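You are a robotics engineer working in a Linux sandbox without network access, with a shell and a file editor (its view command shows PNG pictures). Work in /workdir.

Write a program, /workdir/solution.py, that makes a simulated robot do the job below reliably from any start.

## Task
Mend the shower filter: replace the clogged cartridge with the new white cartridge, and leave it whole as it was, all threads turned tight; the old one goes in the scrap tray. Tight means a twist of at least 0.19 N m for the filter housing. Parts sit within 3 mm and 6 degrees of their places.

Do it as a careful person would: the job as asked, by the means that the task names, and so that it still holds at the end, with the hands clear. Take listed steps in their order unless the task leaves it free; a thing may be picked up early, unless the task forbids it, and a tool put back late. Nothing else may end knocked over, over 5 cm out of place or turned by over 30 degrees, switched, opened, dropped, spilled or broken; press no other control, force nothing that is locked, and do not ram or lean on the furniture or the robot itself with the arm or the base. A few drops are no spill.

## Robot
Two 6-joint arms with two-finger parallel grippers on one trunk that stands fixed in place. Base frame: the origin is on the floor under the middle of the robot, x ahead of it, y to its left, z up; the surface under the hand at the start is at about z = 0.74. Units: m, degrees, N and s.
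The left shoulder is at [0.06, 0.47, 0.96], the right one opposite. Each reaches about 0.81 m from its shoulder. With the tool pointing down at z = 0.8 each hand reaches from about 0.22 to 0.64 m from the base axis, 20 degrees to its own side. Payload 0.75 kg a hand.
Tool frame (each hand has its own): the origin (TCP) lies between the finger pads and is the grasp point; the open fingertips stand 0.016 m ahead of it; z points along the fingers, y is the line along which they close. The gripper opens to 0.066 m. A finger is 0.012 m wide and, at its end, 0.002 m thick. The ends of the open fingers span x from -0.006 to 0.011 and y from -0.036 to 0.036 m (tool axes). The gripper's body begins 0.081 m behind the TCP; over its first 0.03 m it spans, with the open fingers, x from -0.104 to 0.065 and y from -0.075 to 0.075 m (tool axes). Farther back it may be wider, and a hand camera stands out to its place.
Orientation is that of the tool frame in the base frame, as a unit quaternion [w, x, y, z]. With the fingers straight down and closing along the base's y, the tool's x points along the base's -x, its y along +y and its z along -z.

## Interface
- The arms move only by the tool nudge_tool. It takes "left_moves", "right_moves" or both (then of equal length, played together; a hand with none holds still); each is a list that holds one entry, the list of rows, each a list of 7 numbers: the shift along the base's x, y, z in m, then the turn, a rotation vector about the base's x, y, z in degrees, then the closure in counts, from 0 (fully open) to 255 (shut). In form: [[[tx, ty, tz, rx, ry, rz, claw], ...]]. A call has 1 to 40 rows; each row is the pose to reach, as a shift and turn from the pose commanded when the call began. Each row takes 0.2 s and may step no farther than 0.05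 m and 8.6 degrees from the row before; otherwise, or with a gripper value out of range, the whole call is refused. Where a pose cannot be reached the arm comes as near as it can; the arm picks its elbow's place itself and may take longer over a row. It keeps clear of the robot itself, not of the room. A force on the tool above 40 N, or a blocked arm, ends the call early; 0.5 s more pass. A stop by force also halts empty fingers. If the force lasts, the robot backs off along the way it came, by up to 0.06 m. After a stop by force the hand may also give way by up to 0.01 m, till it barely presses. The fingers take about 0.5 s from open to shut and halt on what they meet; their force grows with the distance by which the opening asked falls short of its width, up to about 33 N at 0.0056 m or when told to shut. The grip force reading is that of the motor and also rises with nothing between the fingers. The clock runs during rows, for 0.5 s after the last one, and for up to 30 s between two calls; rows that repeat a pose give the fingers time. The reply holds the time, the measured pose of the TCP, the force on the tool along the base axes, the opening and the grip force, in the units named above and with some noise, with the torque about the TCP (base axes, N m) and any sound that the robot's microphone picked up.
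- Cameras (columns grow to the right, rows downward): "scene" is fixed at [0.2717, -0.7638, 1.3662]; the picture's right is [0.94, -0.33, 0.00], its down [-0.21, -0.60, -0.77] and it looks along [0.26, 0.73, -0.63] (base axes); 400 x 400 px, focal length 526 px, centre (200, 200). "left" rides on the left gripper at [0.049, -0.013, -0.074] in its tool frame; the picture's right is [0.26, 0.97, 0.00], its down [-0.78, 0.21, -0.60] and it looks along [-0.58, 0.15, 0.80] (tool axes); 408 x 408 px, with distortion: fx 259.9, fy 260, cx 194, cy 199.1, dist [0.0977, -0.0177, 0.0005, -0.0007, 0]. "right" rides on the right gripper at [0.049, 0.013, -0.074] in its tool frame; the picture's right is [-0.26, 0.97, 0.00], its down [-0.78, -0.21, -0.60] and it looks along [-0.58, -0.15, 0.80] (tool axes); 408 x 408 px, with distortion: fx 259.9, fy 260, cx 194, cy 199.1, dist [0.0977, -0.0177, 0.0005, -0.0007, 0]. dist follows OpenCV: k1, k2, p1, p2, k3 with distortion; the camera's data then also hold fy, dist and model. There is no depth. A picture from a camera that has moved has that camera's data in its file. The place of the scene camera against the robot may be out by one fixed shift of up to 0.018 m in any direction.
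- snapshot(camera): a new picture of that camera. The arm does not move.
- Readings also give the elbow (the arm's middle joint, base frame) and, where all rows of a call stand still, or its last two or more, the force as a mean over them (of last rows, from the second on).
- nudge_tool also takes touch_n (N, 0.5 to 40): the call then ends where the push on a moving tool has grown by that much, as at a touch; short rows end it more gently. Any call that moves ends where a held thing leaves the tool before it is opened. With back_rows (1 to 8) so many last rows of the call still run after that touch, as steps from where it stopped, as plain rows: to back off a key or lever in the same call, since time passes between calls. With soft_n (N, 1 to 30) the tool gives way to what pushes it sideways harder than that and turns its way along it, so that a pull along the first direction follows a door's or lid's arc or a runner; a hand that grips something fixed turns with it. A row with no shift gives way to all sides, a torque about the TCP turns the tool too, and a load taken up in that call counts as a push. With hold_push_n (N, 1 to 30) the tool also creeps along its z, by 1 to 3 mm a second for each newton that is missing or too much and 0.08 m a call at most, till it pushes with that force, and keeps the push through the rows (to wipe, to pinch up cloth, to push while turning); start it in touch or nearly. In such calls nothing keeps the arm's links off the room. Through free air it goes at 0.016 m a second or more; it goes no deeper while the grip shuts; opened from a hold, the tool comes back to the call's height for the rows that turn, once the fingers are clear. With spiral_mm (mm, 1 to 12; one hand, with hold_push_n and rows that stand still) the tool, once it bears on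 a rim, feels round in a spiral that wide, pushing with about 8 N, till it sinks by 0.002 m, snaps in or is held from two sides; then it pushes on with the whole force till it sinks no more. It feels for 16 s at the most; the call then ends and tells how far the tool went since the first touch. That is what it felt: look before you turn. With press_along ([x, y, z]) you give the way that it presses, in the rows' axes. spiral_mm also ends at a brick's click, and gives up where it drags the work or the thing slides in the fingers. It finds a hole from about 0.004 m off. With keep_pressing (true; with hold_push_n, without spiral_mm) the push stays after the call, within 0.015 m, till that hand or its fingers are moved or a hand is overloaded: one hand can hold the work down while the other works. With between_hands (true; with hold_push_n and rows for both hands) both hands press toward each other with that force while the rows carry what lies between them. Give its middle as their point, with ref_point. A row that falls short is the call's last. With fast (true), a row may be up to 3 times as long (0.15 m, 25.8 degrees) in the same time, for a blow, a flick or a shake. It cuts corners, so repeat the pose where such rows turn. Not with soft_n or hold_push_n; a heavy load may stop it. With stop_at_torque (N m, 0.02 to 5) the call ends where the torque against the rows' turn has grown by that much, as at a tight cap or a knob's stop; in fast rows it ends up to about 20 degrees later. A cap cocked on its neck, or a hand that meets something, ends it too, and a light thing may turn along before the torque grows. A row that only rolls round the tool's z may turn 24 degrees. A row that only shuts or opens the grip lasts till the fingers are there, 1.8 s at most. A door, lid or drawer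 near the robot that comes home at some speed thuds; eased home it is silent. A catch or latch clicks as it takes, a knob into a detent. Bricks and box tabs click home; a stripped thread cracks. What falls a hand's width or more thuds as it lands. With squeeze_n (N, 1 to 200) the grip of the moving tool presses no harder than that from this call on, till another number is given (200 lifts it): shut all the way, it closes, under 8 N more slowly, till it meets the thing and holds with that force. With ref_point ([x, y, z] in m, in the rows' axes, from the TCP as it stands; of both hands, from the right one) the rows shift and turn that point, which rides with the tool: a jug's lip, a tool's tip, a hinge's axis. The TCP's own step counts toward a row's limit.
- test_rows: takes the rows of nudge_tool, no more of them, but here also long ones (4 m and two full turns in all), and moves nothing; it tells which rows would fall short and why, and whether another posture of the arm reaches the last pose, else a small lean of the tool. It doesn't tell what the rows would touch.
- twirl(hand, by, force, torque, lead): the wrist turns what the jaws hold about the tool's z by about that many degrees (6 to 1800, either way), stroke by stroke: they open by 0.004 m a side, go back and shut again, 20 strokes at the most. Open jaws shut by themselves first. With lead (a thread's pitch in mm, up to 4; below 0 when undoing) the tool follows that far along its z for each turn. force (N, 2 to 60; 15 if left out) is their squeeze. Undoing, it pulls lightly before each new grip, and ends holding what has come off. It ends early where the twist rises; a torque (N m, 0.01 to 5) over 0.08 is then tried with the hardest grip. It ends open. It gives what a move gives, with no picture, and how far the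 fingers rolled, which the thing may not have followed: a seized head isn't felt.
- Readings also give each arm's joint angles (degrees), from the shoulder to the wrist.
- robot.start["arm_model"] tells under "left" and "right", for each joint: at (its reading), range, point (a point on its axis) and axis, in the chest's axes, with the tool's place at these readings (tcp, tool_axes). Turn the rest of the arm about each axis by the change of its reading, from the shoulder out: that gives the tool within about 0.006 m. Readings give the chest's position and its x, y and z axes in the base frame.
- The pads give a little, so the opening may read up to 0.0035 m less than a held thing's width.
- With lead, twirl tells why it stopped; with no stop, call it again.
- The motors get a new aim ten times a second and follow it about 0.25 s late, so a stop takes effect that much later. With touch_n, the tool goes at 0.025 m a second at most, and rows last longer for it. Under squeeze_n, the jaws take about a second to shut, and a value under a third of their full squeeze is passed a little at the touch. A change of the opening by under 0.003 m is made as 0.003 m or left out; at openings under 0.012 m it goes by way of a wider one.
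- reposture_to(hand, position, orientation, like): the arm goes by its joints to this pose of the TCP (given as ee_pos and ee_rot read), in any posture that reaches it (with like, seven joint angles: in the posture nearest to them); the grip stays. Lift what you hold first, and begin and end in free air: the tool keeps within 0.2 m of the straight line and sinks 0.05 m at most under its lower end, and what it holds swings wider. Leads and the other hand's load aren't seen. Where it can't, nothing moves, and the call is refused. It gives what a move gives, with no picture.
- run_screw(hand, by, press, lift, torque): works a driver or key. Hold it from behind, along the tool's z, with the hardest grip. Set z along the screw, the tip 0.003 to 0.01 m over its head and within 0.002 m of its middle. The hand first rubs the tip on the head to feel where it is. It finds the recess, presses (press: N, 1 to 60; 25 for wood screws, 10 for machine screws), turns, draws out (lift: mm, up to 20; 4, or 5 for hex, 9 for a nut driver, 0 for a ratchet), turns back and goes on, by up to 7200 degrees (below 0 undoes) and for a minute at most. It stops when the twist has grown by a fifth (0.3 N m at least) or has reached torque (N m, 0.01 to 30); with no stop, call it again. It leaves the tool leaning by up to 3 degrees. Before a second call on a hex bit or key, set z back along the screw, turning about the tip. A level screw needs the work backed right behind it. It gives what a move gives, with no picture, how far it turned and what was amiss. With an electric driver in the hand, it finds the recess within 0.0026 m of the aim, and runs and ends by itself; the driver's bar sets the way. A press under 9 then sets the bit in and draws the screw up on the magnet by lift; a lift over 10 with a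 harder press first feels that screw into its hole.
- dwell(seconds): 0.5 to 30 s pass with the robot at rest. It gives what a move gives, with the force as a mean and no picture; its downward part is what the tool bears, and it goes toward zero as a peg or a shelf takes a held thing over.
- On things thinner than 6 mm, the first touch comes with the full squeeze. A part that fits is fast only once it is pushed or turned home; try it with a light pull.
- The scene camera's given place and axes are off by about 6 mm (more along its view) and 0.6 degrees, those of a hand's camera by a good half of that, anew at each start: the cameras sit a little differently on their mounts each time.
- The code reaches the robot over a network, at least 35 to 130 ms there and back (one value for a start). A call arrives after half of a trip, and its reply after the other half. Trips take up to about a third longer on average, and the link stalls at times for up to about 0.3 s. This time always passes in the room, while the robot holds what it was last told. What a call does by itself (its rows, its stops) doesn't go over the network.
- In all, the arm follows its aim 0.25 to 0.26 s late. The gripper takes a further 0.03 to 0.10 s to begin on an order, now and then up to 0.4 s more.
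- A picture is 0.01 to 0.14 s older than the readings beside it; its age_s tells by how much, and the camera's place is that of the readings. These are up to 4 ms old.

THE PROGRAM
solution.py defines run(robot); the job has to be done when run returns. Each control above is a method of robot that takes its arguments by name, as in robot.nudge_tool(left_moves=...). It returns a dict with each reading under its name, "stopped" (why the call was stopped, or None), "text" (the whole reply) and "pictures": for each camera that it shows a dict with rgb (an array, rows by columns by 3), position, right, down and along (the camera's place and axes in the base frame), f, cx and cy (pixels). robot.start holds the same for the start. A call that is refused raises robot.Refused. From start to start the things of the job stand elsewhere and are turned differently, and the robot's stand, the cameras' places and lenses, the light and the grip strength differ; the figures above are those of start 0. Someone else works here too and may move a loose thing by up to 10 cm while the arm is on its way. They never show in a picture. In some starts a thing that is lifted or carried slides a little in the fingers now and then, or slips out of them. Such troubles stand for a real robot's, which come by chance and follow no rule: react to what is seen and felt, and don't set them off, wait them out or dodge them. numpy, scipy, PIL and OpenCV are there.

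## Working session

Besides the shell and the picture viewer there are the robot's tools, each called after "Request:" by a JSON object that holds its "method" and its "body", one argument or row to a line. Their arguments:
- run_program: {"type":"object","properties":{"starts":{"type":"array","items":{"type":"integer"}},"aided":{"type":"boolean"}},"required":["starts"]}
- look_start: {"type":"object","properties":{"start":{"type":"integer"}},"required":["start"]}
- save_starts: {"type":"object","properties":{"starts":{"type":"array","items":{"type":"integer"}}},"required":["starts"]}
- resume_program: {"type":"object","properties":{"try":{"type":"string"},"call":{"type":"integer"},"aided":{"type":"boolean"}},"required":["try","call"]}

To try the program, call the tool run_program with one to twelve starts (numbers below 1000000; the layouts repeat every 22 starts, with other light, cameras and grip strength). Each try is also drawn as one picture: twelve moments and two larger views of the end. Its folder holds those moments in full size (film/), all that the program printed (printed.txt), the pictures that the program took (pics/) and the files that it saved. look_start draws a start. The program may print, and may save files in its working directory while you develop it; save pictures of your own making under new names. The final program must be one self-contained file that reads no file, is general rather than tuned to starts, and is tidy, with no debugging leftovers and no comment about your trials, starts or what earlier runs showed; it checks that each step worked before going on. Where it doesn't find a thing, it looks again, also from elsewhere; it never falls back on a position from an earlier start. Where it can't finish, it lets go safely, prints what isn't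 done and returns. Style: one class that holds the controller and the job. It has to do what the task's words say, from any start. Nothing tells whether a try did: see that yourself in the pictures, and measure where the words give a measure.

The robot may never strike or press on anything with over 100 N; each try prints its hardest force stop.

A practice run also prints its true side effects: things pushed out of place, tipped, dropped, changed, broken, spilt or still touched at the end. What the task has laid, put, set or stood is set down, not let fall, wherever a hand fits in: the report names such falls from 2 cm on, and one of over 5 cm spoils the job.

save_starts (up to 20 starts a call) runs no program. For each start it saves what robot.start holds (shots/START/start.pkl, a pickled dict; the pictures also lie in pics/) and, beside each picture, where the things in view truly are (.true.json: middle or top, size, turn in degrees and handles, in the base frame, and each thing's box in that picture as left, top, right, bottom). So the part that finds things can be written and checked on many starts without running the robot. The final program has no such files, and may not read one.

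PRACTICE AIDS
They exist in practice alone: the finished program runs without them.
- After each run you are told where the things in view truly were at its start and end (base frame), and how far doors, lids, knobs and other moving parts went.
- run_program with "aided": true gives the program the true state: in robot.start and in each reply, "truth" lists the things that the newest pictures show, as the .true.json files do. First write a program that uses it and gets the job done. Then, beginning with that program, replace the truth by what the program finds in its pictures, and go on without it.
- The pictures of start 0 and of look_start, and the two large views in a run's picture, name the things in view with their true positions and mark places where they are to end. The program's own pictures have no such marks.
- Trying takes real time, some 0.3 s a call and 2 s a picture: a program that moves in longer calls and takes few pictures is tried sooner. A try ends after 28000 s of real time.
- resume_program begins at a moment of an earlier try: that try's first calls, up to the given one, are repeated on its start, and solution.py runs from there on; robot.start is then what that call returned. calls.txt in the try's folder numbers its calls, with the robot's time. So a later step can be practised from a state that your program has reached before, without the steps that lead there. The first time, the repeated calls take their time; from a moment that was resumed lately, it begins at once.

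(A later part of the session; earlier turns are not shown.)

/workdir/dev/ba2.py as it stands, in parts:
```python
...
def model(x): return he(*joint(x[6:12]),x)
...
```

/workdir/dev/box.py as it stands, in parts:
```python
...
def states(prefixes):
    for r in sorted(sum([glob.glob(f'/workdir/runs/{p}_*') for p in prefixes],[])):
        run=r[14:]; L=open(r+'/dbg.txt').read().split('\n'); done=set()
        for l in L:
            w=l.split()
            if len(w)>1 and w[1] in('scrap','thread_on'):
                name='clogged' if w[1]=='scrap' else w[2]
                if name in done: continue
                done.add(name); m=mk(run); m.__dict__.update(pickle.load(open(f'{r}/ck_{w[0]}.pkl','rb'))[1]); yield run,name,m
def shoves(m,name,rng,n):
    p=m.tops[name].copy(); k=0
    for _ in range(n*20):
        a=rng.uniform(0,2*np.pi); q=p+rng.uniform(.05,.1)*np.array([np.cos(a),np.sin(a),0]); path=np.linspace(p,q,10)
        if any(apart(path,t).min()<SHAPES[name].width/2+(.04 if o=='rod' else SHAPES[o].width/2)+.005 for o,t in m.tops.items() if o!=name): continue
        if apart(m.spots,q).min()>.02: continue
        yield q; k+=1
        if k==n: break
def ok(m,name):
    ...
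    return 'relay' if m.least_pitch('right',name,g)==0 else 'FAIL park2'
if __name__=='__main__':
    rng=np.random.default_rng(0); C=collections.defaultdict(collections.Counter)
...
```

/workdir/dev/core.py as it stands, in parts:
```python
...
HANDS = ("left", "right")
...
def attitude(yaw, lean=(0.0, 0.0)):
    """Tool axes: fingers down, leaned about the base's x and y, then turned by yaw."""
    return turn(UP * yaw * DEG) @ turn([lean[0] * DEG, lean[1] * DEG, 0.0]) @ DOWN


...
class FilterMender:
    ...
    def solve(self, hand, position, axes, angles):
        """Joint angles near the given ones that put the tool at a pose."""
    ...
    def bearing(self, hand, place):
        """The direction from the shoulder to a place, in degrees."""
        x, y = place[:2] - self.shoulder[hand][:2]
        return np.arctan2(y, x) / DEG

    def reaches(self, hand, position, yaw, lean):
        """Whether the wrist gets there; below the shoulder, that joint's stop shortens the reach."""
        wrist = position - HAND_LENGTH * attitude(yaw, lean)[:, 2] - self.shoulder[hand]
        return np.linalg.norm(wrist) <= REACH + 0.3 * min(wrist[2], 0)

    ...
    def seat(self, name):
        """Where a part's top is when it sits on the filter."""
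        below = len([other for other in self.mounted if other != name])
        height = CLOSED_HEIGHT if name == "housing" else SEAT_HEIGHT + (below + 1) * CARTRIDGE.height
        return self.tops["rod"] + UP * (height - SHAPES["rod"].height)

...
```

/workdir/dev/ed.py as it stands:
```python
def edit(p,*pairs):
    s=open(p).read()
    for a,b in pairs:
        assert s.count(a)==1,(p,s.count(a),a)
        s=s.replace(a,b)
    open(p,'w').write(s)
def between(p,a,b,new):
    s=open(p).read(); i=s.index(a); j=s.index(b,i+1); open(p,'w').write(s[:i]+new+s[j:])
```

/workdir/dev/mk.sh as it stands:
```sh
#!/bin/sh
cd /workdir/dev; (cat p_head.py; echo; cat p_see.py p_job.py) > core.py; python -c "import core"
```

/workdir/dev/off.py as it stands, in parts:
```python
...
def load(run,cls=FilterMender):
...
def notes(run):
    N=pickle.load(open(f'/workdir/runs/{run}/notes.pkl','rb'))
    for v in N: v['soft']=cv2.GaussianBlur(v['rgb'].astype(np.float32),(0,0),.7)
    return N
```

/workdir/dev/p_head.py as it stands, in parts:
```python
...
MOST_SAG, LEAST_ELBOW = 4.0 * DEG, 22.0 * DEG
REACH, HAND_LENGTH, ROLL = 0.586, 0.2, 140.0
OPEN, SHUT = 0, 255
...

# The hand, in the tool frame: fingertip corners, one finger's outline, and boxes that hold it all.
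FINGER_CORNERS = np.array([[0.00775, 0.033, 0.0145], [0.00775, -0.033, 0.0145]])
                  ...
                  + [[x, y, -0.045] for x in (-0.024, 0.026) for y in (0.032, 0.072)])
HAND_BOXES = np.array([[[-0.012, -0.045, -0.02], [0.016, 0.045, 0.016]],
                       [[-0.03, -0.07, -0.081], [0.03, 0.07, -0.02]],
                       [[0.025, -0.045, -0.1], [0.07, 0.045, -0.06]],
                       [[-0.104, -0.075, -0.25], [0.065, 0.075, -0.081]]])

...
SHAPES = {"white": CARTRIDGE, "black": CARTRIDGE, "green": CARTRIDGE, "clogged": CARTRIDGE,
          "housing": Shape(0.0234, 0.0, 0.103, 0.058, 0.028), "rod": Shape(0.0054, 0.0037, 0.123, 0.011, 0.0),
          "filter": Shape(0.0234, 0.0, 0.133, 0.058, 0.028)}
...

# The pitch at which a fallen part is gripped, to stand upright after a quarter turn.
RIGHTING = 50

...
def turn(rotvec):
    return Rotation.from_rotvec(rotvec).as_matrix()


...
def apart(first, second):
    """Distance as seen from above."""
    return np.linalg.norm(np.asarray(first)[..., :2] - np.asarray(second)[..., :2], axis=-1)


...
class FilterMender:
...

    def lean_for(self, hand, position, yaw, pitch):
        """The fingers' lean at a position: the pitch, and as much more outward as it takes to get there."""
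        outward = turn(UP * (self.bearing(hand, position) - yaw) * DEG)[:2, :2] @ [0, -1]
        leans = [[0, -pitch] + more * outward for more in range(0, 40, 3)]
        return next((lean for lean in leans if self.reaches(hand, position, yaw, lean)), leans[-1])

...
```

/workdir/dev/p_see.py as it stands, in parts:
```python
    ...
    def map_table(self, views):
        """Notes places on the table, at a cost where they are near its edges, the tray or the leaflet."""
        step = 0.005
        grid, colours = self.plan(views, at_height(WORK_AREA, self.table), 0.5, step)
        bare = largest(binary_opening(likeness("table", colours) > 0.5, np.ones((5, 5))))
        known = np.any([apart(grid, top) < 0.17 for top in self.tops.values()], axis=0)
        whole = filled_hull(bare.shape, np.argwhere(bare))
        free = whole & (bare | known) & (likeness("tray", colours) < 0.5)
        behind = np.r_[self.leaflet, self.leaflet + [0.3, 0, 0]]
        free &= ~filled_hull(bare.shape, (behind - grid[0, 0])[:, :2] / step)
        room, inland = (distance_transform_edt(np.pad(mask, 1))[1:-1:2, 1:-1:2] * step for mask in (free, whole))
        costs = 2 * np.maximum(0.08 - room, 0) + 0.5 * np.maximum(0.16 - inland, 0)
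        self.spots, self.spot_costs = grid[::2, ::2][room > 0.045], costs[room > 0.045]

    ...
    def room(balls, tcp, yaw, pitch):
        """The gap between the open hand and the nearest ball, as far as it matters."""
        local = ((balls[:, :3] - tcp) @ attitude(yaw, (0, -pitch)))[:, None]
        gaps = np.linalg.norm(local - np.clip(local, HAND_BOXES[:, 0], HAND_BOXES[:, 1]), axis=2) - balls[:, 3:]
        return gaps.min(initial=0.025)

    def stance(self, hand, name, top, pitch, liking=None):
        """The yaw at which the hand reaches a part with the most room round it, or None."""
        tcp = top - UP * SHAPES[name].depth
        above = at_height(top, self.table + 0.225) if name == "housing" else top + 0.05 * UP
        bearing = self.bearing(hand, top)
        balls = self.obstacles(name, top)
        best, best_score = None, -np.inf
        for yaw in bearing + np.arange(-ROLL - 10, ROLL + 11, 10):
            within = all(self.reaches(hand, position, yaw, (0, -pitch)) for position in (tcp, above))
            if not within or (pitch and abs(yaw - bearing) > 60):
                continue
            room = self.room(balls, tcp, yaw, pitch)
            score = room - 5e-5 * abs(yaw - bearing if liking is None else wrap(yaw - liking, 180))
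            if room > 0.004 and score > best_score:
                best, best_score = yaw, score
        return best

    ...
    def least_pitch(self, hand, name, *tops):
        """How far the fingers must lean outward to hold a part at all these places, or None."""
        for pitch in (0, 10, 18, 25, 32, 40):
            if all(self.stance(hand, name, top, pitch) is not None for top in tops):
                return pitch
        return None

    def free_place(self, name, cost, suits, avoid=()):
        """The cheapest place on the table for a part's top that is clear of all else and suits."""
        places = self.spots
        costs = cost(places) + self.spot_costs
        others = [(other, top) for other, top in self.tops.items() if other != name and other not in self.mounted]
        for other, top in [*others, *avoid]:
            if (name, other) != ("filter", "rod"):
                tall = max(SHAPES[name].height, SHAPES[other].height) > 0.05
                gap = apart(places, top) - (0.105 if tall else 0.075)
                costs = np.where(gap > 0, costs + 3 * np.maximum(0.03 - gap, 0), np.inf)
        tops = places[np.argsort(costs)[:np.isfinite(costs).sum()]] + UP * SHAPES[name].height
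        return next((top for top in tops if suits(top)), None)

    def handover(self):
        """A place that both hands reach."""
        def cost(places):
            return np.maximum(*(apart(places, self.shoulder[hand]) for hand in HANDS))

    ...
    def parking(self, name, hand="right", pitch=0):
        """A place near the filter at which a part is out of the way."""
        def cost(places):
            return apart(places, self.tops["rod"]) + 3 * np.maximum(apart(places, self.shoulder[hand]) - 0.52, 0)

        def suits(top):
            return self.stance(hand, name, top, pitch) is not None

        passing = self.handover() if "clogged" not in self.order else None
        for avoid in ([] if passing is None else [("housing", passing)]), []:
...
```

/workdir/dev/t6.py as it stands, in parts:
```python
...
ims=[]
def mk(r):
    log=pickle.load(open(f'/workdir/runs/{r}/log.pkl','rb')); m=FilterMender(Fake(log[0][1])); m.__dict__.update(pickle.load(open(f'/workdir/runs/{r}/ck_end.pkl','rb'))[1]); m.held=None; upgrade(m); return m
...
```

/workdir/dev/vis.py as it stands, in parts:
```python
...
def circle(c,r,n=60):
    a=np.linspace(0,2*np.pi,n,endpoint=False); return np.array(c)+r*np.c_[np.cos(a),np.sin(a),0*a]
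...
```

```bash
cd /workdir/dev && cat > t17.py <<'EOF'
from t6 import *
m=mk('029_start76'); print(np.array(m.model['right']['range']), m.model['right']['at'])
for dist in (.3,.38,.46,.54):
  p=m.shoulder['right']*[1,1,0]+[dist*np.cos(.5),dist*np.sin(.5),.765]; b=m.bearing('right',p)
  for pitch in (-32,-18,18,32,40):
    o=[]
    for sgn in (1,):
      a=m.solve('right',p,attitude(b),np.array([b,0,60,0,90,0])*DEG)
      for k in np.linspace(0,1,6): a=m.solve('right',p,attitude(b,(0,-pitch*k)),a)
      for roll in range(0,151,10):
        a=m.solve('right',p,attitude(b+sgn*roll,(0,-pitch)),a)
        if roll%30==0: o.append(('' if m.reaches('right',p,b+roll,(0,-pitch)) else 'X')+','.join(str(int(x)) for x in a[1:]/DEG))
    print(dist,pitch,' | '.join(o))
EOF
python t17.py
```

```text
[[-175.  175.]
 [-104.   70.]
 [   0.    0.]
 [   2.  178.]
 [-175.  175.]
 [-105.  126.]
 [-175.  175.]] [21.45, -2.18, 0.0, 88.74, 0.11, 94.13, 21.31]
0.3 -32 35,106,0,69,0 | 33,109,-12,67,-14 | 30,117,-26,58,-26 | 26,127,-43,47,-34 | 21,139,-69,33,-35 | 17,149,-116,24,-21
0.3 -18 26,117,0,53,0 | 26,119,-9,51,-17 | 24,124,-19,45,-35 | 21,130,-30,36,-52 | 17,137,-43,25,-68 | 15,142,-56,12,-88
0.3 18 14,144,0,2,0 | 15,142,56,12,-91 | 17,137,43,25,-110 | 21,130,30,36,-127 | 24,124,19,45,-144 | 26,119,9,51,-162
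0.3 32 16,153,0,-22,0 | 17,149,-63,-24,21 | 21,139,-110,-33,35 | 26,127,-136,-46,34 | 30,117,-153,-58,26 | 33,109,-167,-66,14
0.3 40 21,157,0,-38,0 | 21,151,-55,-36,7 | 24,139,-103,-41,23 | 29,125,-132,-53,28 | 34,112,-151,-66,23 | 38,103,-166,-75,12
0.38 -32 45,84,0,82,0 | 43,87,-12,78,-17 | 39,97,-25,67,-33 | 33,109,-39,53,-45 | 28,122,-59,36,-52 | 23,133,-96,20,-47
0.38 -18 36,97,0,63,0 | 35,99,-8,61,-20 | 33,104,-17,54,-40 | 29,112,-26,44,-60 | 26,119,-33,31,-83 | 23,125,-33,19,-114
0.38 18 22,127,0,11,0 | 23,125,32,19,-65 | 26,119,33,31,-96 | 29,112,25,44,-119 | 33,104,17,54,-139 | 35,99,8,61,-159
0.38 32 22,137,0,-11,0 | 23,133,-83,-20,47 | 28,122,-120,-36,52 | 33,109,-140,-53,45 | 39,97,-154,-67,33 | 43,87,-167,-78,17
0.38 40 24,141,0,-25,0 | 25,136,-64,-29,25 | 30,123,-109,-42,39 | 37,107,-135,-59,39 | 43,92,-151,-75,30 | 49,80,-165,-87,17
0.46 -32 60,52,0,98,0 | 57,58,-12,93,-21 | 51,72,-24,79,-40 | 43,88,-36,61,-55 | 36,103,-50,41,-67 | 31,115,-70,20,-77
0.46 -18 49,72,0,76,0 | 47,74,-8,73,-23 | 44,82,-15,65,-45 | 39,91,-22,53,-68 | 35,100,-26,40,-93 | 32,106,-22,27,-127
0.46 18 31,109,0,21,0 | 32,106,21,27,-52 | 35,100,26,40,-86 | 39,91,22,53,-111 | 44,82,15,65,-134 | 47,74,8,73,-156
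0.46 32 29,119,0,0,0 | 31,115,-109,-20,77 | 36,103,-129,-40,67 | 43,88,-143,-61,55 | 51,72,-155,-79,40 | 57,58,-167,-92,21
0.46 40 30,124,0,-14,0 | 32,118,-81,-24,47 | 38,105,-117,-44,55 | 46,86,-137,-66,49 | 56,66,-151,-87,38 | X65,47,-164,-104,22
0.54 -32 X71,144,0,983,0 | X95,22,-198,944,-574 | X73,26,-204,979,-951 | 57,60,-213,1007,-965 | 47,81,-222,1031,-981 | 40,94,-227,1054,-1003
0.54 -18 X72,24,0,100,0 | X68,33,-8,94,-26 | 60,48,-14,81,-51 | 53,63,-19,66,-75 | 47,75,-21,51,-101 | 43,84,-15,38,-135
0.54 18 41,86,0,33,0 | 43,84,15,38,-44 | 47,75,21,51,-78 | 53,63,19,66,-104 | 60,48,14,81,-129 | X68,33,8,94,-153
0.54 32 38,99,0,10,0 | 40,94,47,25,-76 | 47,81,41,48,-98 | 57,60,33,72,-114 | X73,26,24,100,-128 | X125,22,101,169,302
0.54 40 38,105,0,-3,0 | 40,99,-104,-24,74 | 48,83,-126,-49,70 | 60,57,-140,-76,62 | X86,22,-146,-116,58 | X146,22,-20,-151,898
```

```bash
cd /workdir/dev && cp p_see.py p_see.bak && cp p_job.py p_job.bak && cp p_head.py p_head.bak && cat > e12.py <<'EOF'
from ed import *
edit('p_head.py',
('''    def lean_for(self''','''    def wrist_bend(self, hand, position, yaw, lean):
        """The sine of the angle by which the hand hangs below the forearm's line; near zero the wrist flips."""
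        along = attitude(yaw, lean)[:, 2]
        wrist = position - HAND_LENGTH * along - self.shoulder[hand]
        level = np.linalg.norm(wrist[:2])
        slope = np.arctan2(wrist[2], level) - np.arccos(min(np.linalg.norm(wrist) / ARM_LENGTH, 1.0))
        return np.sin(slope) * (along[:2] @ wrist[:2]) / level - np.cos(slope) * along[2]

    def lean_for(self'''),
('REACH, HAND_LENGTH, ROLL = 0.586, 0.2, 140.0','ARM_LENGTH, REACH, HAND_LENGTH, ROLL = 0.606, 0.586, 0.2, 140.0'),
('''# The pitch at which a fallen part is gripped, to stand upright after a quarter turn.
''','''# Pitches of the fingers, the likelier first; the one at which a fallen part is gripped to be stood up.
PITCHES = (0, 10, 18, -10, 25, -18, 32, -25, 40, -32)
'''))
edit('p_see.py',
('''            if not within or (pitch and abs(yaw - bearing) > 60):
''','''            if not within or self.wrist_bend(hand, tcp, yaw, (0, -pitch)) < 0.12:
'''),
('for pitch in (0, 10, 18, 25, 32, 40):','for pitch in PITCHES:'),
('''must lean outward to hold''','''must lean to hold'''),
('''            return self.stance(hand, name, top, pitch) is not None

        passing''','''            return all(self.stance(hand, name, top, lean) is not None for lean in {0, pitch})

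        passing'''))
EOF
python e12.py && ./mk.sh && python - <<'EOF'
from t6 import *
m=mk('029_start76')
for dist in (.3,.38,.46,.54,.6):
  p=m.shoulder['right']*[1,1,0]+[dist*np.cos(.5),dist*np.sin(.5),.765]; b=m.bearing('right',p)
  print(dist,[int(np.degrees(np.arcsin(m.wrist_bend('right',p,b,(0,-k))))) for k in(-18,0,18,25,32,40)])
EOF
time python box.py 028 029 | tail -50
```

```text
0.3 [53, 30, 3, -7, -20, -36]
0.38 [64, 39, 12, 1, -10, -24]
0.46 [76, 50, 22, 11, 0, -13]
0.54 [79, 63, 33, 22, 10, -2]
0.6 [72, 82, 44, 31, 19, 6]
028_start66 white FAIL [ 530. -386.  764.] 0.48 {'housing': 77, 'rod': 76} 0.18
028_start66 black FAIL [ 487. -314.  765.] 0.45 {'white': 70, 'rod': 70, 'green': 116} 0.22
028_start67 clogged FAIL [590.  -8. 764.] 0.7 {} 0.21
028_start67 white FAIL [ 560. -266.  764.] 0.54 {'rod': 72, 'green': 75} 0.21
028_start67 white FAIL [ 611. -344.  764.] 0.57 {'rod': 73} 0.16
028_start68 white FAIL [ 448. -260.  764.] 0.44 {'housing': 78, 'rod': 95} 0.2
028_start68 white FAIL [ 442. -258.  764.] 0.44 {'housing': 73, 'rod': 99} 0.21
028_start70 white FAIL [ 480. -267.  766.] 0.47 {'rod': 92, 'green': 60} 0.14
028_start70 white FAIL [ 484. -269.  766.] 0.47 {'rod': 96, 'green': 58} 0.13
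028_start70 black FAIL [ 354. -220.  767.] 0.39 {'white': 74, 'rod': 74} 0.27
028_start70 green FAIL [ 579. -295.  767.] 0.55 {'housing': 78} 0.05
028_start70 green FAIL [ 584. -295.  767.] 0.55 {'housing': 78} 0.05
028_start70 green FAIL [ 487. -272.  767.] 0.47 {'housing': 129, 'white': 100, 'rod': 100, 'black': 100} 0.13
028_start72 white FAIL [ 477. -367.  762.] 0.43 {'housing': 96, 'rod': 91, 'black': 56} 0.16
028_start72 black FAIL [ 478. -366.  763.] 0.43 {'housing': 96, 'white': 90, 'rod': 90} 0.16
029_start69 white FAIL [ 373. -197.  763.] 0.42 {'housing': 76, 'rod': 96} 0.23
029_start69 green FAIL [ 445. -169.  763.] 0.49 {'white': 71, 'rod': 71, 'black': 71} 0.16
029_start70 white FAIL [ 475. -247.  767.] 0.47 {'rod': 74, 'green': 54} 0.14
029_start70 green FAIL [ 595. -291.  769.] 0.56 {'housing': 84} 0.04
029_start73 black FAIL [ 425. -256.  769.] 0.42 {'housing': 96, 'white': 81, 'rod': 81} 0.18
029_start73 green FAIL [ 543. -359.  769.] 0.5 {'white': 88, 'rod': 88, 'black': 88} 0.06
029_start74 white FAIL [ 328. -304.  763.] 0.32 {'rod': 97, 'green': 62, 'black': 114} 0.18
029_start74 black FAIL [ 411. -272.  765.] 0.4 {'white': 72, 'rod': 72} 0.1
029_start74 black FAIL [ 433. -244.  765.] 0.44 {'white': 72, 'rod': 72} 0.07
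029_start74 black FAIL [ 439. -269.  765.] 0.43 {'white': 90, 'rod': 90} 0.07
029_start74 green FAIL [ 321. -268.  766.] 0.33 {'white': 71, 'rod': 71, 'black': 71} 0.19
029_start75 white FAIL [ 438. -240.  763.] 0.44 {'housing': 100, 'rod': 70} 0.14
029_start75 green FAIL [ 535. -287.  764.] 0.51 {'white': 100, 'rod': 100, 'black': 100} 0.04
029_start76 clogged FAIL [509. -80. 765.] 0.59 {'housing': 110, 'rod': 103} 0.13
029_start76 clogged FAIL [489. -85. 765.] 0.58 {'housing': 91, 'rod': 96} 0.15
029_start76 clogged FAIL [491. -46. 765.] 0.6 {'housing': 100} 0.14
029_start76 white FAIL [ 462. -277.  765.] 0.45 {'rod': 99, 'green': 95, 'black': 74} 0.22
029_start76 black FAIL [ 440. -232.  766.] 0.45 {'white': 71, 'rod': 71} 0.23
029_start77 clogged FAIL [471. -74. 761.] 0.57 {'rod': 76} 0.19
029_start77 white FAIL [ 576. -267.  761.] 0.55 {'black': 99} 0.03
029_start78 green FAIL [ 461. -197.  763.] 0.49 {'housing': 102, 'white': 79, 'rod': 79, 'black': 79} 0.21
029_start78 green FAIL [ 468. -182.  763.] 0.5 {'housing': 115, 'white': 69, 'rod': 69, 'black': 69} 0.2
029_start78 green FAIL [ 462. -199.  763.] 0.48 {'housing': 102, 'white': 82, 'rod': 82, 'black': 82} 0.21
029_start79 green FAIL [ 426. -279.  769.] 0.41 {'housing': 77, 'white': 96, 'rod': 96, 'black': 96} 0.2
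029_start80 clogged FAIL [529. -70. 763.] 0.62 {'rod': 110} 0.1
029_start80 clogged FAIL [598. -20. 763.] 0.7 {} 0.05
029_start80 clogged FAIL [500. -81. 763.] 0.59 {'rod': 79} 0.13
029_start80 white FAIL [ 526. -336.  764.] 0.49 {'housing': 104} 0.05
029_start80 white FAIL [ 557. -382.  764.] 0.5 {} 0.03
029_start82 black FAIL [ 393. -164.  768.] 0.45 {'white': 70, 'rod': 70} 0.28
clogged {'direct': 175, 'relay': 7, 'FAIL': 10}
white {'direct': 122, 'relay': 49, 'FAIL': 21}
black {'direct': 159, 'FAIL': 10, 'relay': 23}
green {'direct': 112, 'relay': 65, 'FAIL': 15}
housing {'direct': 170, 'relay': 22}
real	0m23.487s
user	0m23.345s
sys	0m0.256s
```

```bash
cd /workdir/dev && cat > e13.py <<'EOF'
from ed import *
edit('p_head.py',
('''# The hand, in the tool frame: fingertip corners, one finger's outline, and boxes that hold it all.''',
 '''# The hand, in the tool frame: fingertip corners, one finger's outline, and boxes that hold one half of it.'''),
('''HAND_BOXES = np.array([[[-0.012, -0.045, -0.02], [0.016, 0.045, 0.016]],
                       [[-0.03, -0.07, -0.081], [0.03, 0.07, -0.02]],
                       [[0.025, -0.045, -0.1], [0.07, 0.045, -0.06]],
                       [[-0.104, -0.075, -0.25], [0.065, 0.075, -0.081]]])''',
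'''HAND_BOXES = np.array([[[-0.012, 0.031, -0.02], [0.016, 0.045, 0.016]],
                       [[-0.03, 0.031, -0.081], [0.03, 0.07, -0.02]],
                       [[0.025, 0.0, -0.1], [0.07, 0.045, -0.06]],
                       [[-0.104, 0.0, -0.25], [0.065, 0.075, -0.081]]])'''))
edit('p_see.py',
('''        gaps = np.linalg.norm(local - np.clip''','''        local[..., 1] = np.abs(local[..., 1])
        gaps = np.linalg.norm(local - np.clip'''))
EOF
python e13.py && ./mk.sh && cat > box2.py <<'EOF'
from box import *
def plan(m):
    """re-plans all parking from the state at the start of strip"""
    m.order=[]; m.tops={k:m.tops[k] for k in('rod','white','housing')}; m.mounted=['clogged','black','green']
    m.tops['housing']=m.seat('housing'); m.mounted.append('housing'); m.tops['housing']=m.parking('housing'); m.mounted.pop()
    for n in('green','black','clogged'):
        m.tops[n]=m.seat(n); m.order.insert(0,n); p=m.handover() if n=='clogged' else m.parking(n)
        assert p is not None and m.least_pitch('right',n,m.tops[n],p) is not None
        m.tops[n]=p; m.mounted.pop()
def movable(m,name):
    for o in list(m.tops):
        if o in(name,'rod') or o in m.mounted: continue
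        t=m.tops.pop(o); r=ok(m,name); m.tops[o]=t
        if 'FAIL' not in r and m.least_pitch('right',o,t) is not None: return True
def go(prefixes,order=('clogged','white','black','green','housing'),show=True,n=8):
    rng=np.random.default_rng(0); C=collections.defaultdict(collections.Counter); ims=[]; seen=set(); inl=[]
    for r in sorted(sum([glob.glob(f'/workdir/runs/{p}_*') for p in prefixes],[])):
        run=r[14:]; lay=int(run.split('start')[1])%22
        if lay in seen: continue
        seen.add(lay); c=[l.split()[0] for l in open(r+'/dbg.txt') if l.split()[1:]==['strip']][0]
        m=mk(run); m.__dict__.update(pickle.load(open(f'{r}/ck_{c}.pkl','rb'))[1]); plan(m)
        im=np.full((300,300,3),255,np.uint8); P=lambda p:(int(150-(p[1]+.2)*300),int(280-p[0]*300))
        for s,k in zip(m.spots,m.spot_costs): cv2.circle(im,P(s),1,(int(max(0,230-k*1500)),)*3,-1)
        for s in m.leaflet: cv2.circle(im,P(s),1,(0,160,255),-1)
        for o,t in m.tops.items(): cv2.circle(im,P(t),int(SHAPES[o].width*150),dict(rod=(0,0,255),white=(255,0,255),black=(0,0,0),green=(0,200,0),clogged=(0,100,160),housing=(255,0,0))[o],-1)
        cv2.circle(im,P(m.shoulder['right']),int(.52*300),(0,0,255),1); cv2.circle(im,P(m.tray),15,(0,0,255),1); cv2.putText(im,run,(2,12),0,.4,(0,0,0)); ims.append(im)
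        for name in order:
            p=m.tops[name].copy()
            for q in list(shoves(m,name,rng,n)):
                m.tops[name]=q; res=ok(m,name)
                if 'FAIL' in res and movable(m,name): res='clear'
                C[name][res]+=1
                if 'FAIL' in res and show: print(run,name,res,(q*1000).round(),round(apart(q,m.shoulder['right']),2),{o:round(apart(t,q)*1000) for o,t in m.tops.items() if o!=name and apart(t,q)<.13},round(apart(m.leaflet,q).min(),2))
            if name=='clogged': del m.tops[name]
            else: m.tops[name]=m.seat(name); m.mounted.append(name)
    for k,c in C.items(): print(k,dict(c))
    while len(ims)%6: ims.append(ims[0]*0)
    cv2.imwrite('v.png',np.vstack([np.hstack(ims[i:i+6]) for i in range(0,len(ims),6)]))
if __name__=='__main__': go(sys.argv[1:])
EOF
time python box2.py 028 029
```

```text
028_start62 clogged FAIL [469. -63. 764.] 0.58 {'rod': 69} 0.17
028_start62 clogged FAIL [474. -64. 764.] 0.58 {'rod': 69} 0.17
028_start65 green FAIL [ 565. -221.  761.] 0.56 {'rod': 120, 'white': 120, 'black': 120} 0.05
028_start65 green FAIL [ 560. -186.  761.] 0.58 {'rod': 101, 'white': 101, 'black': 101} 0.05
028_start67 white FAIL [ 635. -361.  764.] 0.59 {'rod': 96} 0.14
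028_start69 green FAIL [ 487. -123.  762.] 0.55 {'rod': 74, 'white': 74, 'black': 74} 0.11
029_start74 black FAIL [ 442. -241.  763.] 0.45 {'rod': 77, 'white': 77} 0.07
029_start74 black FAIL [ 450. -244.  763.] 0.45 {'rod': 86, 'white': 86} 0.06
029_start76 clogged FAIL [527. -89. 764.] 0.6 {'rod': 100, 'housing': 127} 0.11
029_start76 clogged FAIL [512. -83. 764.] 0.6 {'rod': 101, 'housing': 112} 0.13
029_start80 clogged FAIL [525. -76. 763.] 0.61 {'rod': 102} 0.11
029_start80 clogged FAIL [590.   5. 763.] 0.71 {} 0.06
clogged {'direct': 152, 'relay': 8, 'FAIL': 6, 'clear': 2}
white {'relay': 44, 'direct': 113, 'clear': 10, 'FAIL': 1}
black {'direct': 135, 'relay': 31, 'FAIL': 2}
green {'direct': 103, 'relay': 54, 'clear': 8, 'FAIL': 3}
housing {'direct': 142, 'relay': 26}
real	0m28.818s
user	0m28.855s
sys	0m0.119s
```

View /workdir/dev/v.png

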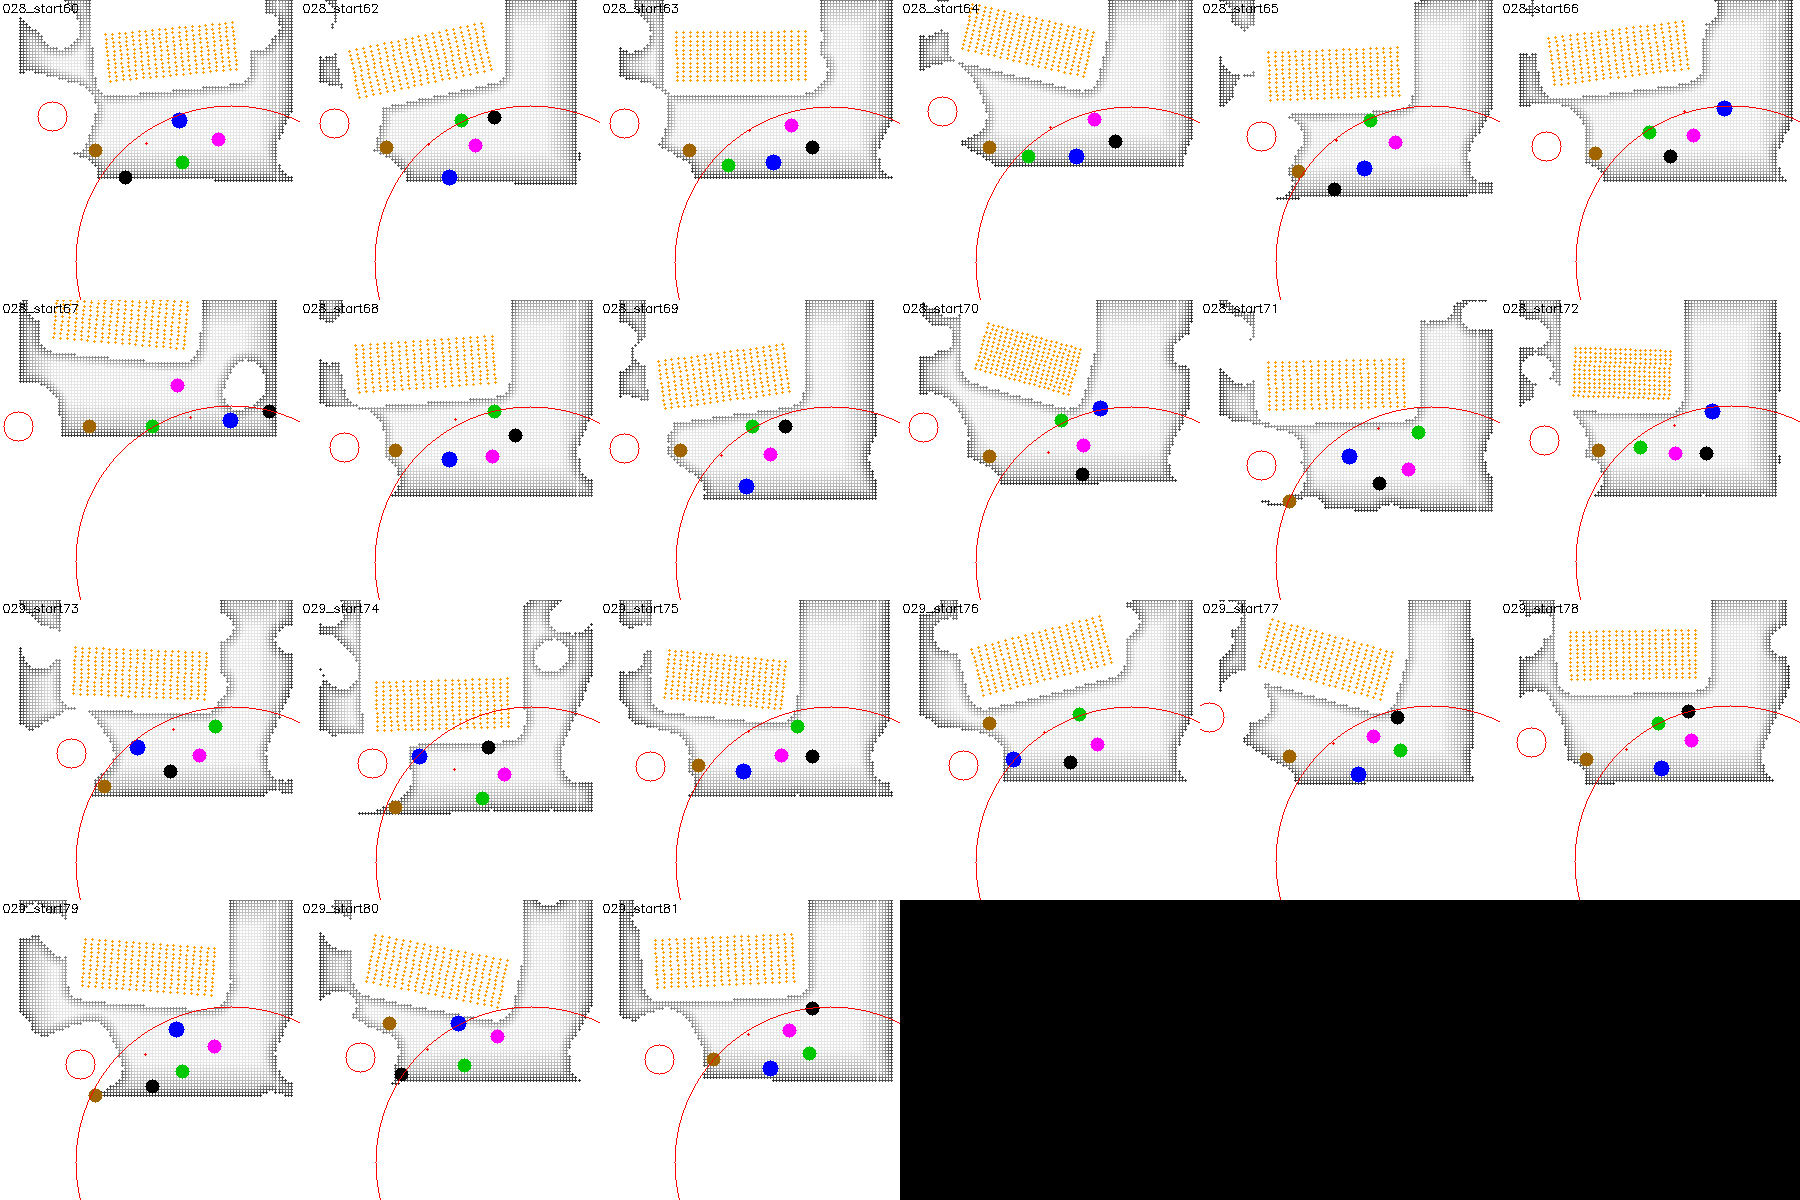

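```bash
cd /workdir/dev && cat > e14.py <<'EOF'
from ed import *
edit('p_see.py',
('''costs + 3 * np.maximum(0.03 - gap, 0), np.inf)''','''costs + 20 * np.maximum(0.09 - gap, 0) ** 2, np.inf)'''),
('''            return apart(places, self.tops["rod"]) + 3 * np.maximum(apart(places, self.shoulder[hand]) - 0.52, 0)''',
'''            return apart(places, self.tops["rod"]) / 4 + 2 * np.maximum(apart(places, self.shoulder[hand]) - 0.48, 0)'''))
EOF
python e14.py && ./mk.sh && time python box2.py 028 029
```

```text
028_start67 white FAIL [ 614. -355.  764.] 0.57 {'rod': 74} 0.16
028_start69 clogged FAIL [471. -46. 762.] 0.59 {'rod': 80} 0.12
028_start71 white FAIL [ 434. -328.  766.] 0.4 {'rod': 79} 0.14
029_start80 clogged FAIL [511. -66. 763.] 0.61 {'rod': 96} 0.12
clogged {'direct': 159, 'relay': 7, 'FAIL': 2}
white {'direct': 152, 'relay': 14, 'FAIL': 2}
black {'direct': 144, 'relay': 24}
green {'relay': 18, 'direct': 150}
housing {'direct': 157, 'relay': 11}
real	0m17.765s
user	0m17.841s
sys	0m0.100s
```

View /workdir/dev/v.png

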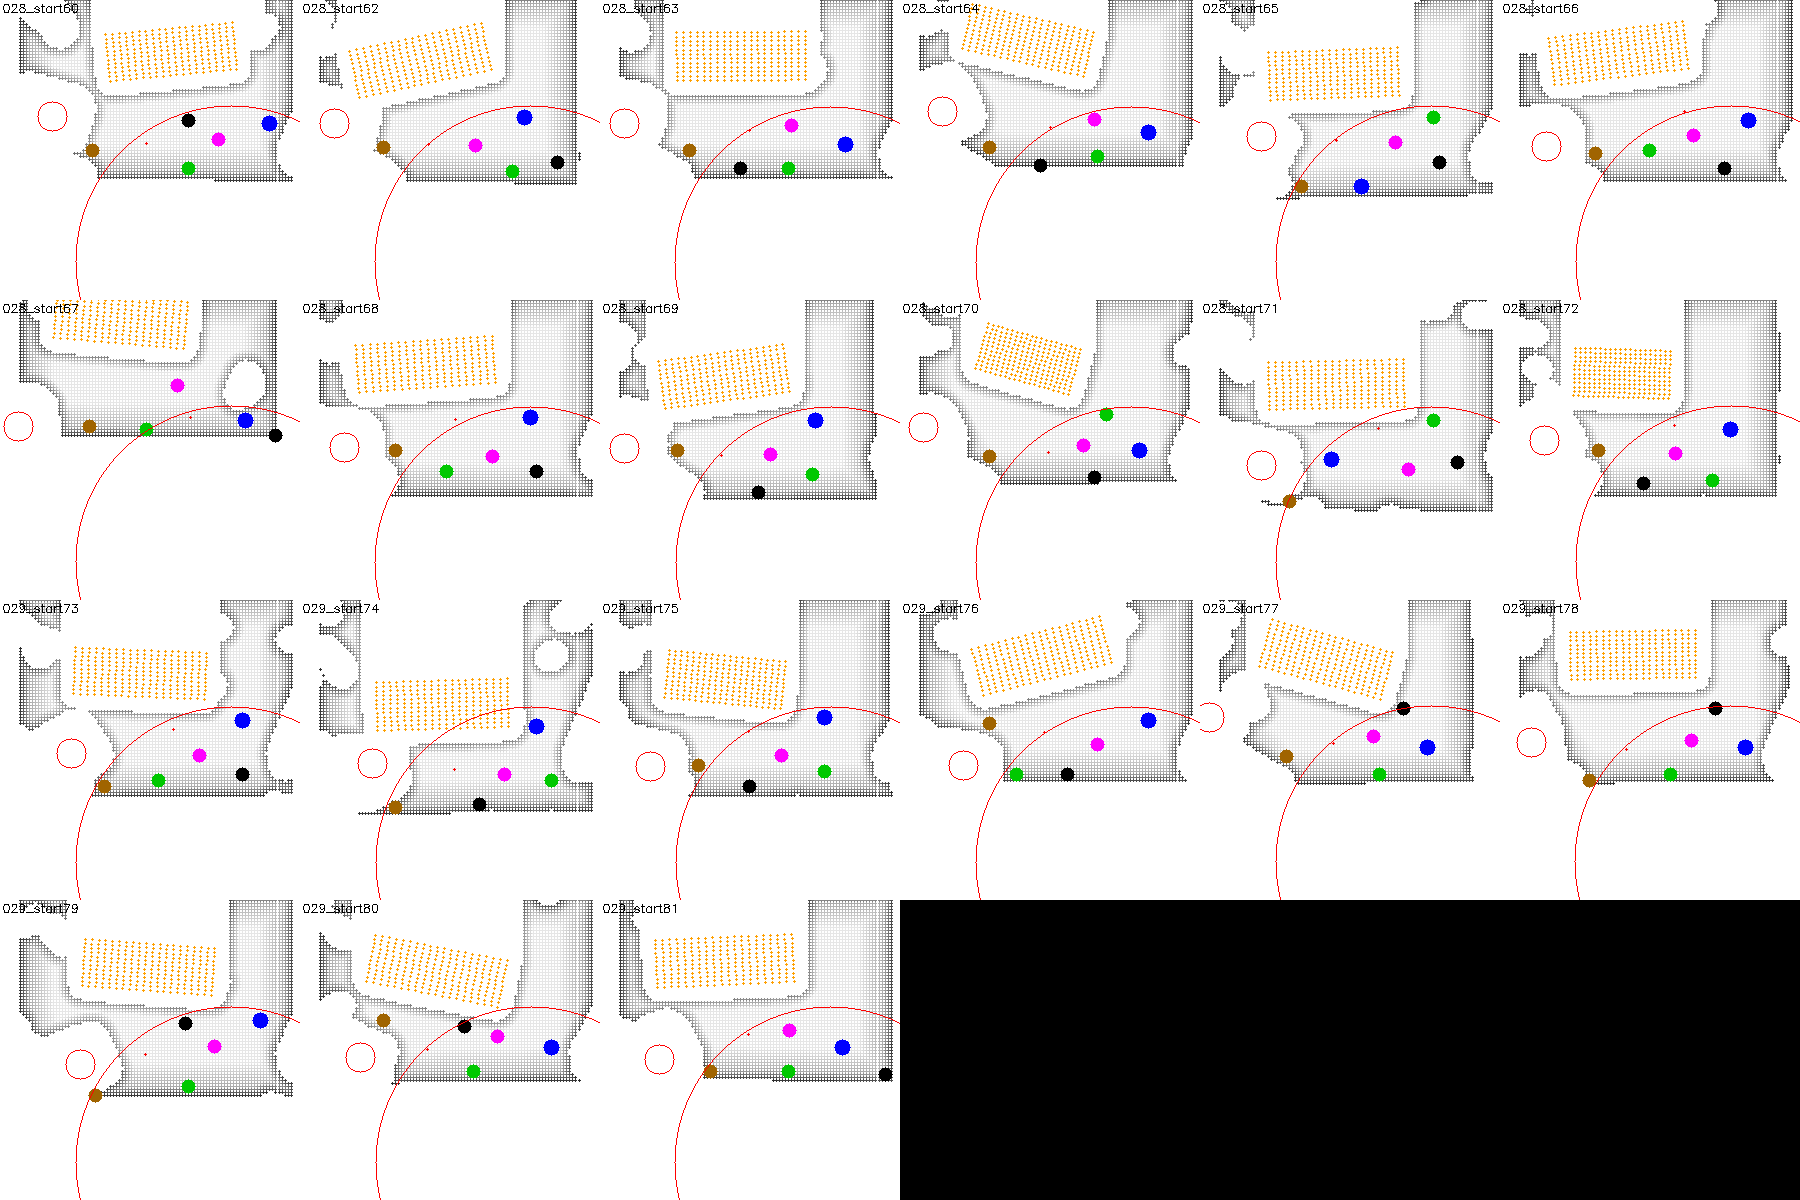

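```bash
cd /workdir/dev && cat > e15.py <<'EOF'
from ed import *
edit('p_see.py',
('''                gap = apart(places, top) - (0.105 if tall else 0.075)
                costs = np.where(gap > 0, costs + 20 * np.maximum(0.09 - gap, 0) ** 2, np.inf)''',
'''                least, roomy = (0.105, 0.19) if tall else (0.075, 0.135)
                gap = apart(places, top)
                costs = np.where(gap > least, costs + 20 * np.maximum(roomy - gap, 0) ** 2, np.inf)'''),
('costs = 2 * np.maximum(0.08 - room, 0) + 0.5 * np.maximum(0.16 - inland, 0)','costs = 2 * np.maximum(0.08 - room, 0) + 12 * np.maximum(0.16 - inland, 0) ** 2'))
edit('box2.py',("; plan(m)\n","; remap(m,run); plan(m)\n"),("def go(","""def remap(m,run):
    N=notes(run); V=[v for v in N if v['hand']=='right' and v['tag'].startswith('sweep') and v['call']<80]; keep=m.tops
    m.tops=[v for v in N if v['tops']][0]['tops']; m.map_table(V); m.tops=keep
def go("""))
EOF
python e15.py && ./mk.sh && time python box2.py 028 029 027
```

```text
027_start54 clogged FAIL [498. -90. 764.] 0.58 {'rod': 96} 0.14
027_start58 clogged FAIL [589. -28. 765.] 0.69 {} 0.05
027_start58 clogged FAIL [571. -76. 765.] 0.65 {} 0.06
027_start59 clogged FAIL [609.  17. 763.] 0.73 {} 0.04
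027_start61 clogged FAIL [508. -78. 767.] 0.6 {'rod': 109} 0.11
028_start62 clogged FAIL [494. -62. 764.] 0.6 {'rod': 80} 0.15
028_start67 clogged FAIL [648. -10. 764.] 0.75 {} 0.15
028_start67 clogged FAIL [604.   1. 764.] 0.72 {} 0.19
clogged {'direct': 150, 'relay': 18, 'FAIL': 8}
white {'direct': 143, 'relay': 33}
black {'direct': 151, 'relay': 24, 'clear': 1}
green {'direct': 153, 'relay': 23}
housing {'direct': 158, 'relay': 18}
real	0m32.972s
user	0m29.193s
sys	0m3.730s
```

View /workdir/dev/v.png

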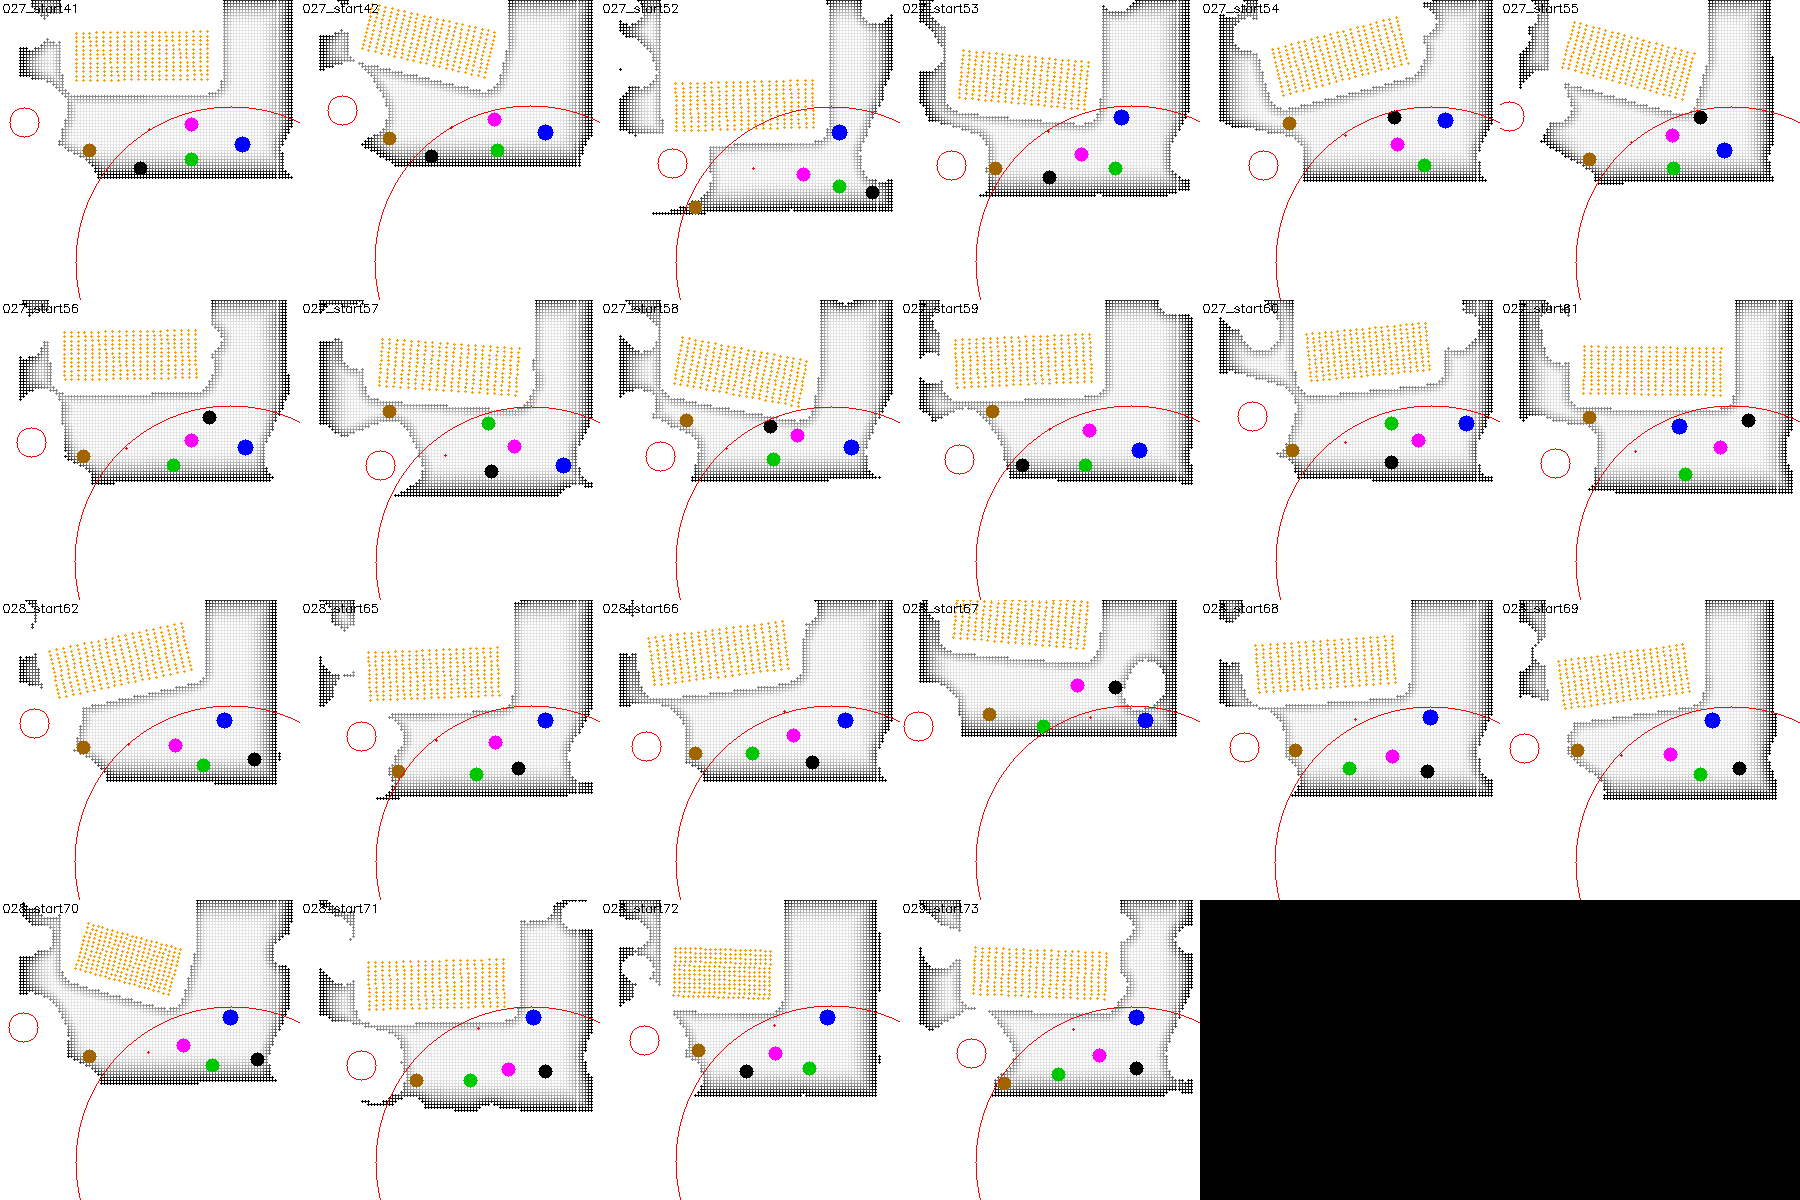

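```bash
cd /workdir/dev && cat > e16.py <<'EOF'
from ed import *
edit('p_see.py',
('''            return apart(places, self.tops["rod"]) / 4 + 2 * np.maximum(apart(places, self.shoulder[hand]) - 0.48, 0)''',
'''            stretch = np.maximum(apart(places, self.shoulder[hand]) - 0.47, 0)
            return apart(places, self.tops["rod"]) / 4 + 35 * stretch ** 2'''),
('return np.maximum(*(apart(places, self.shoulder[hand]) for hand in HANDS))','return 2 * np.maximum(*(apart(places, self.shoulder[hand]) for hand in HANDS))'))
edit('box2.py',('n=8','n=14'))
EOF
python e16.py && ./mk.sh && time python box2.py 028 029 027
```

```text
027_start54 clogged FAIL [501. -92. 764.] 0.58 {'rod': 95} 0.14
028_start62 clogged FAIL [471. -52. 764.] 0.59 {'rod': 80} 0.17
028_start62 clogged FAIL [490. -67. 764.] 0.59 {'rod': 73} 0.15
028_start67 clogged FAIL [613. -20. 764.] 0.71 {} 0.18
028_start67 white FAIL [ 731. -258.  764.] 0.7 {} 0.04
clogged {'direct': 296, 'FAIL': 4, 'relay': 8}
white {'direct': 249, 'relay': 56, 'clear': 2, 'FAIL': 1}
black {'direct': 254, 'relay': 54}
green {'direct': 265, 'relay': 43}
housing {'direct': 300, 'relay': 8}
real	0m39.748s
user	0m35.311s
sys	0m4.499s
```

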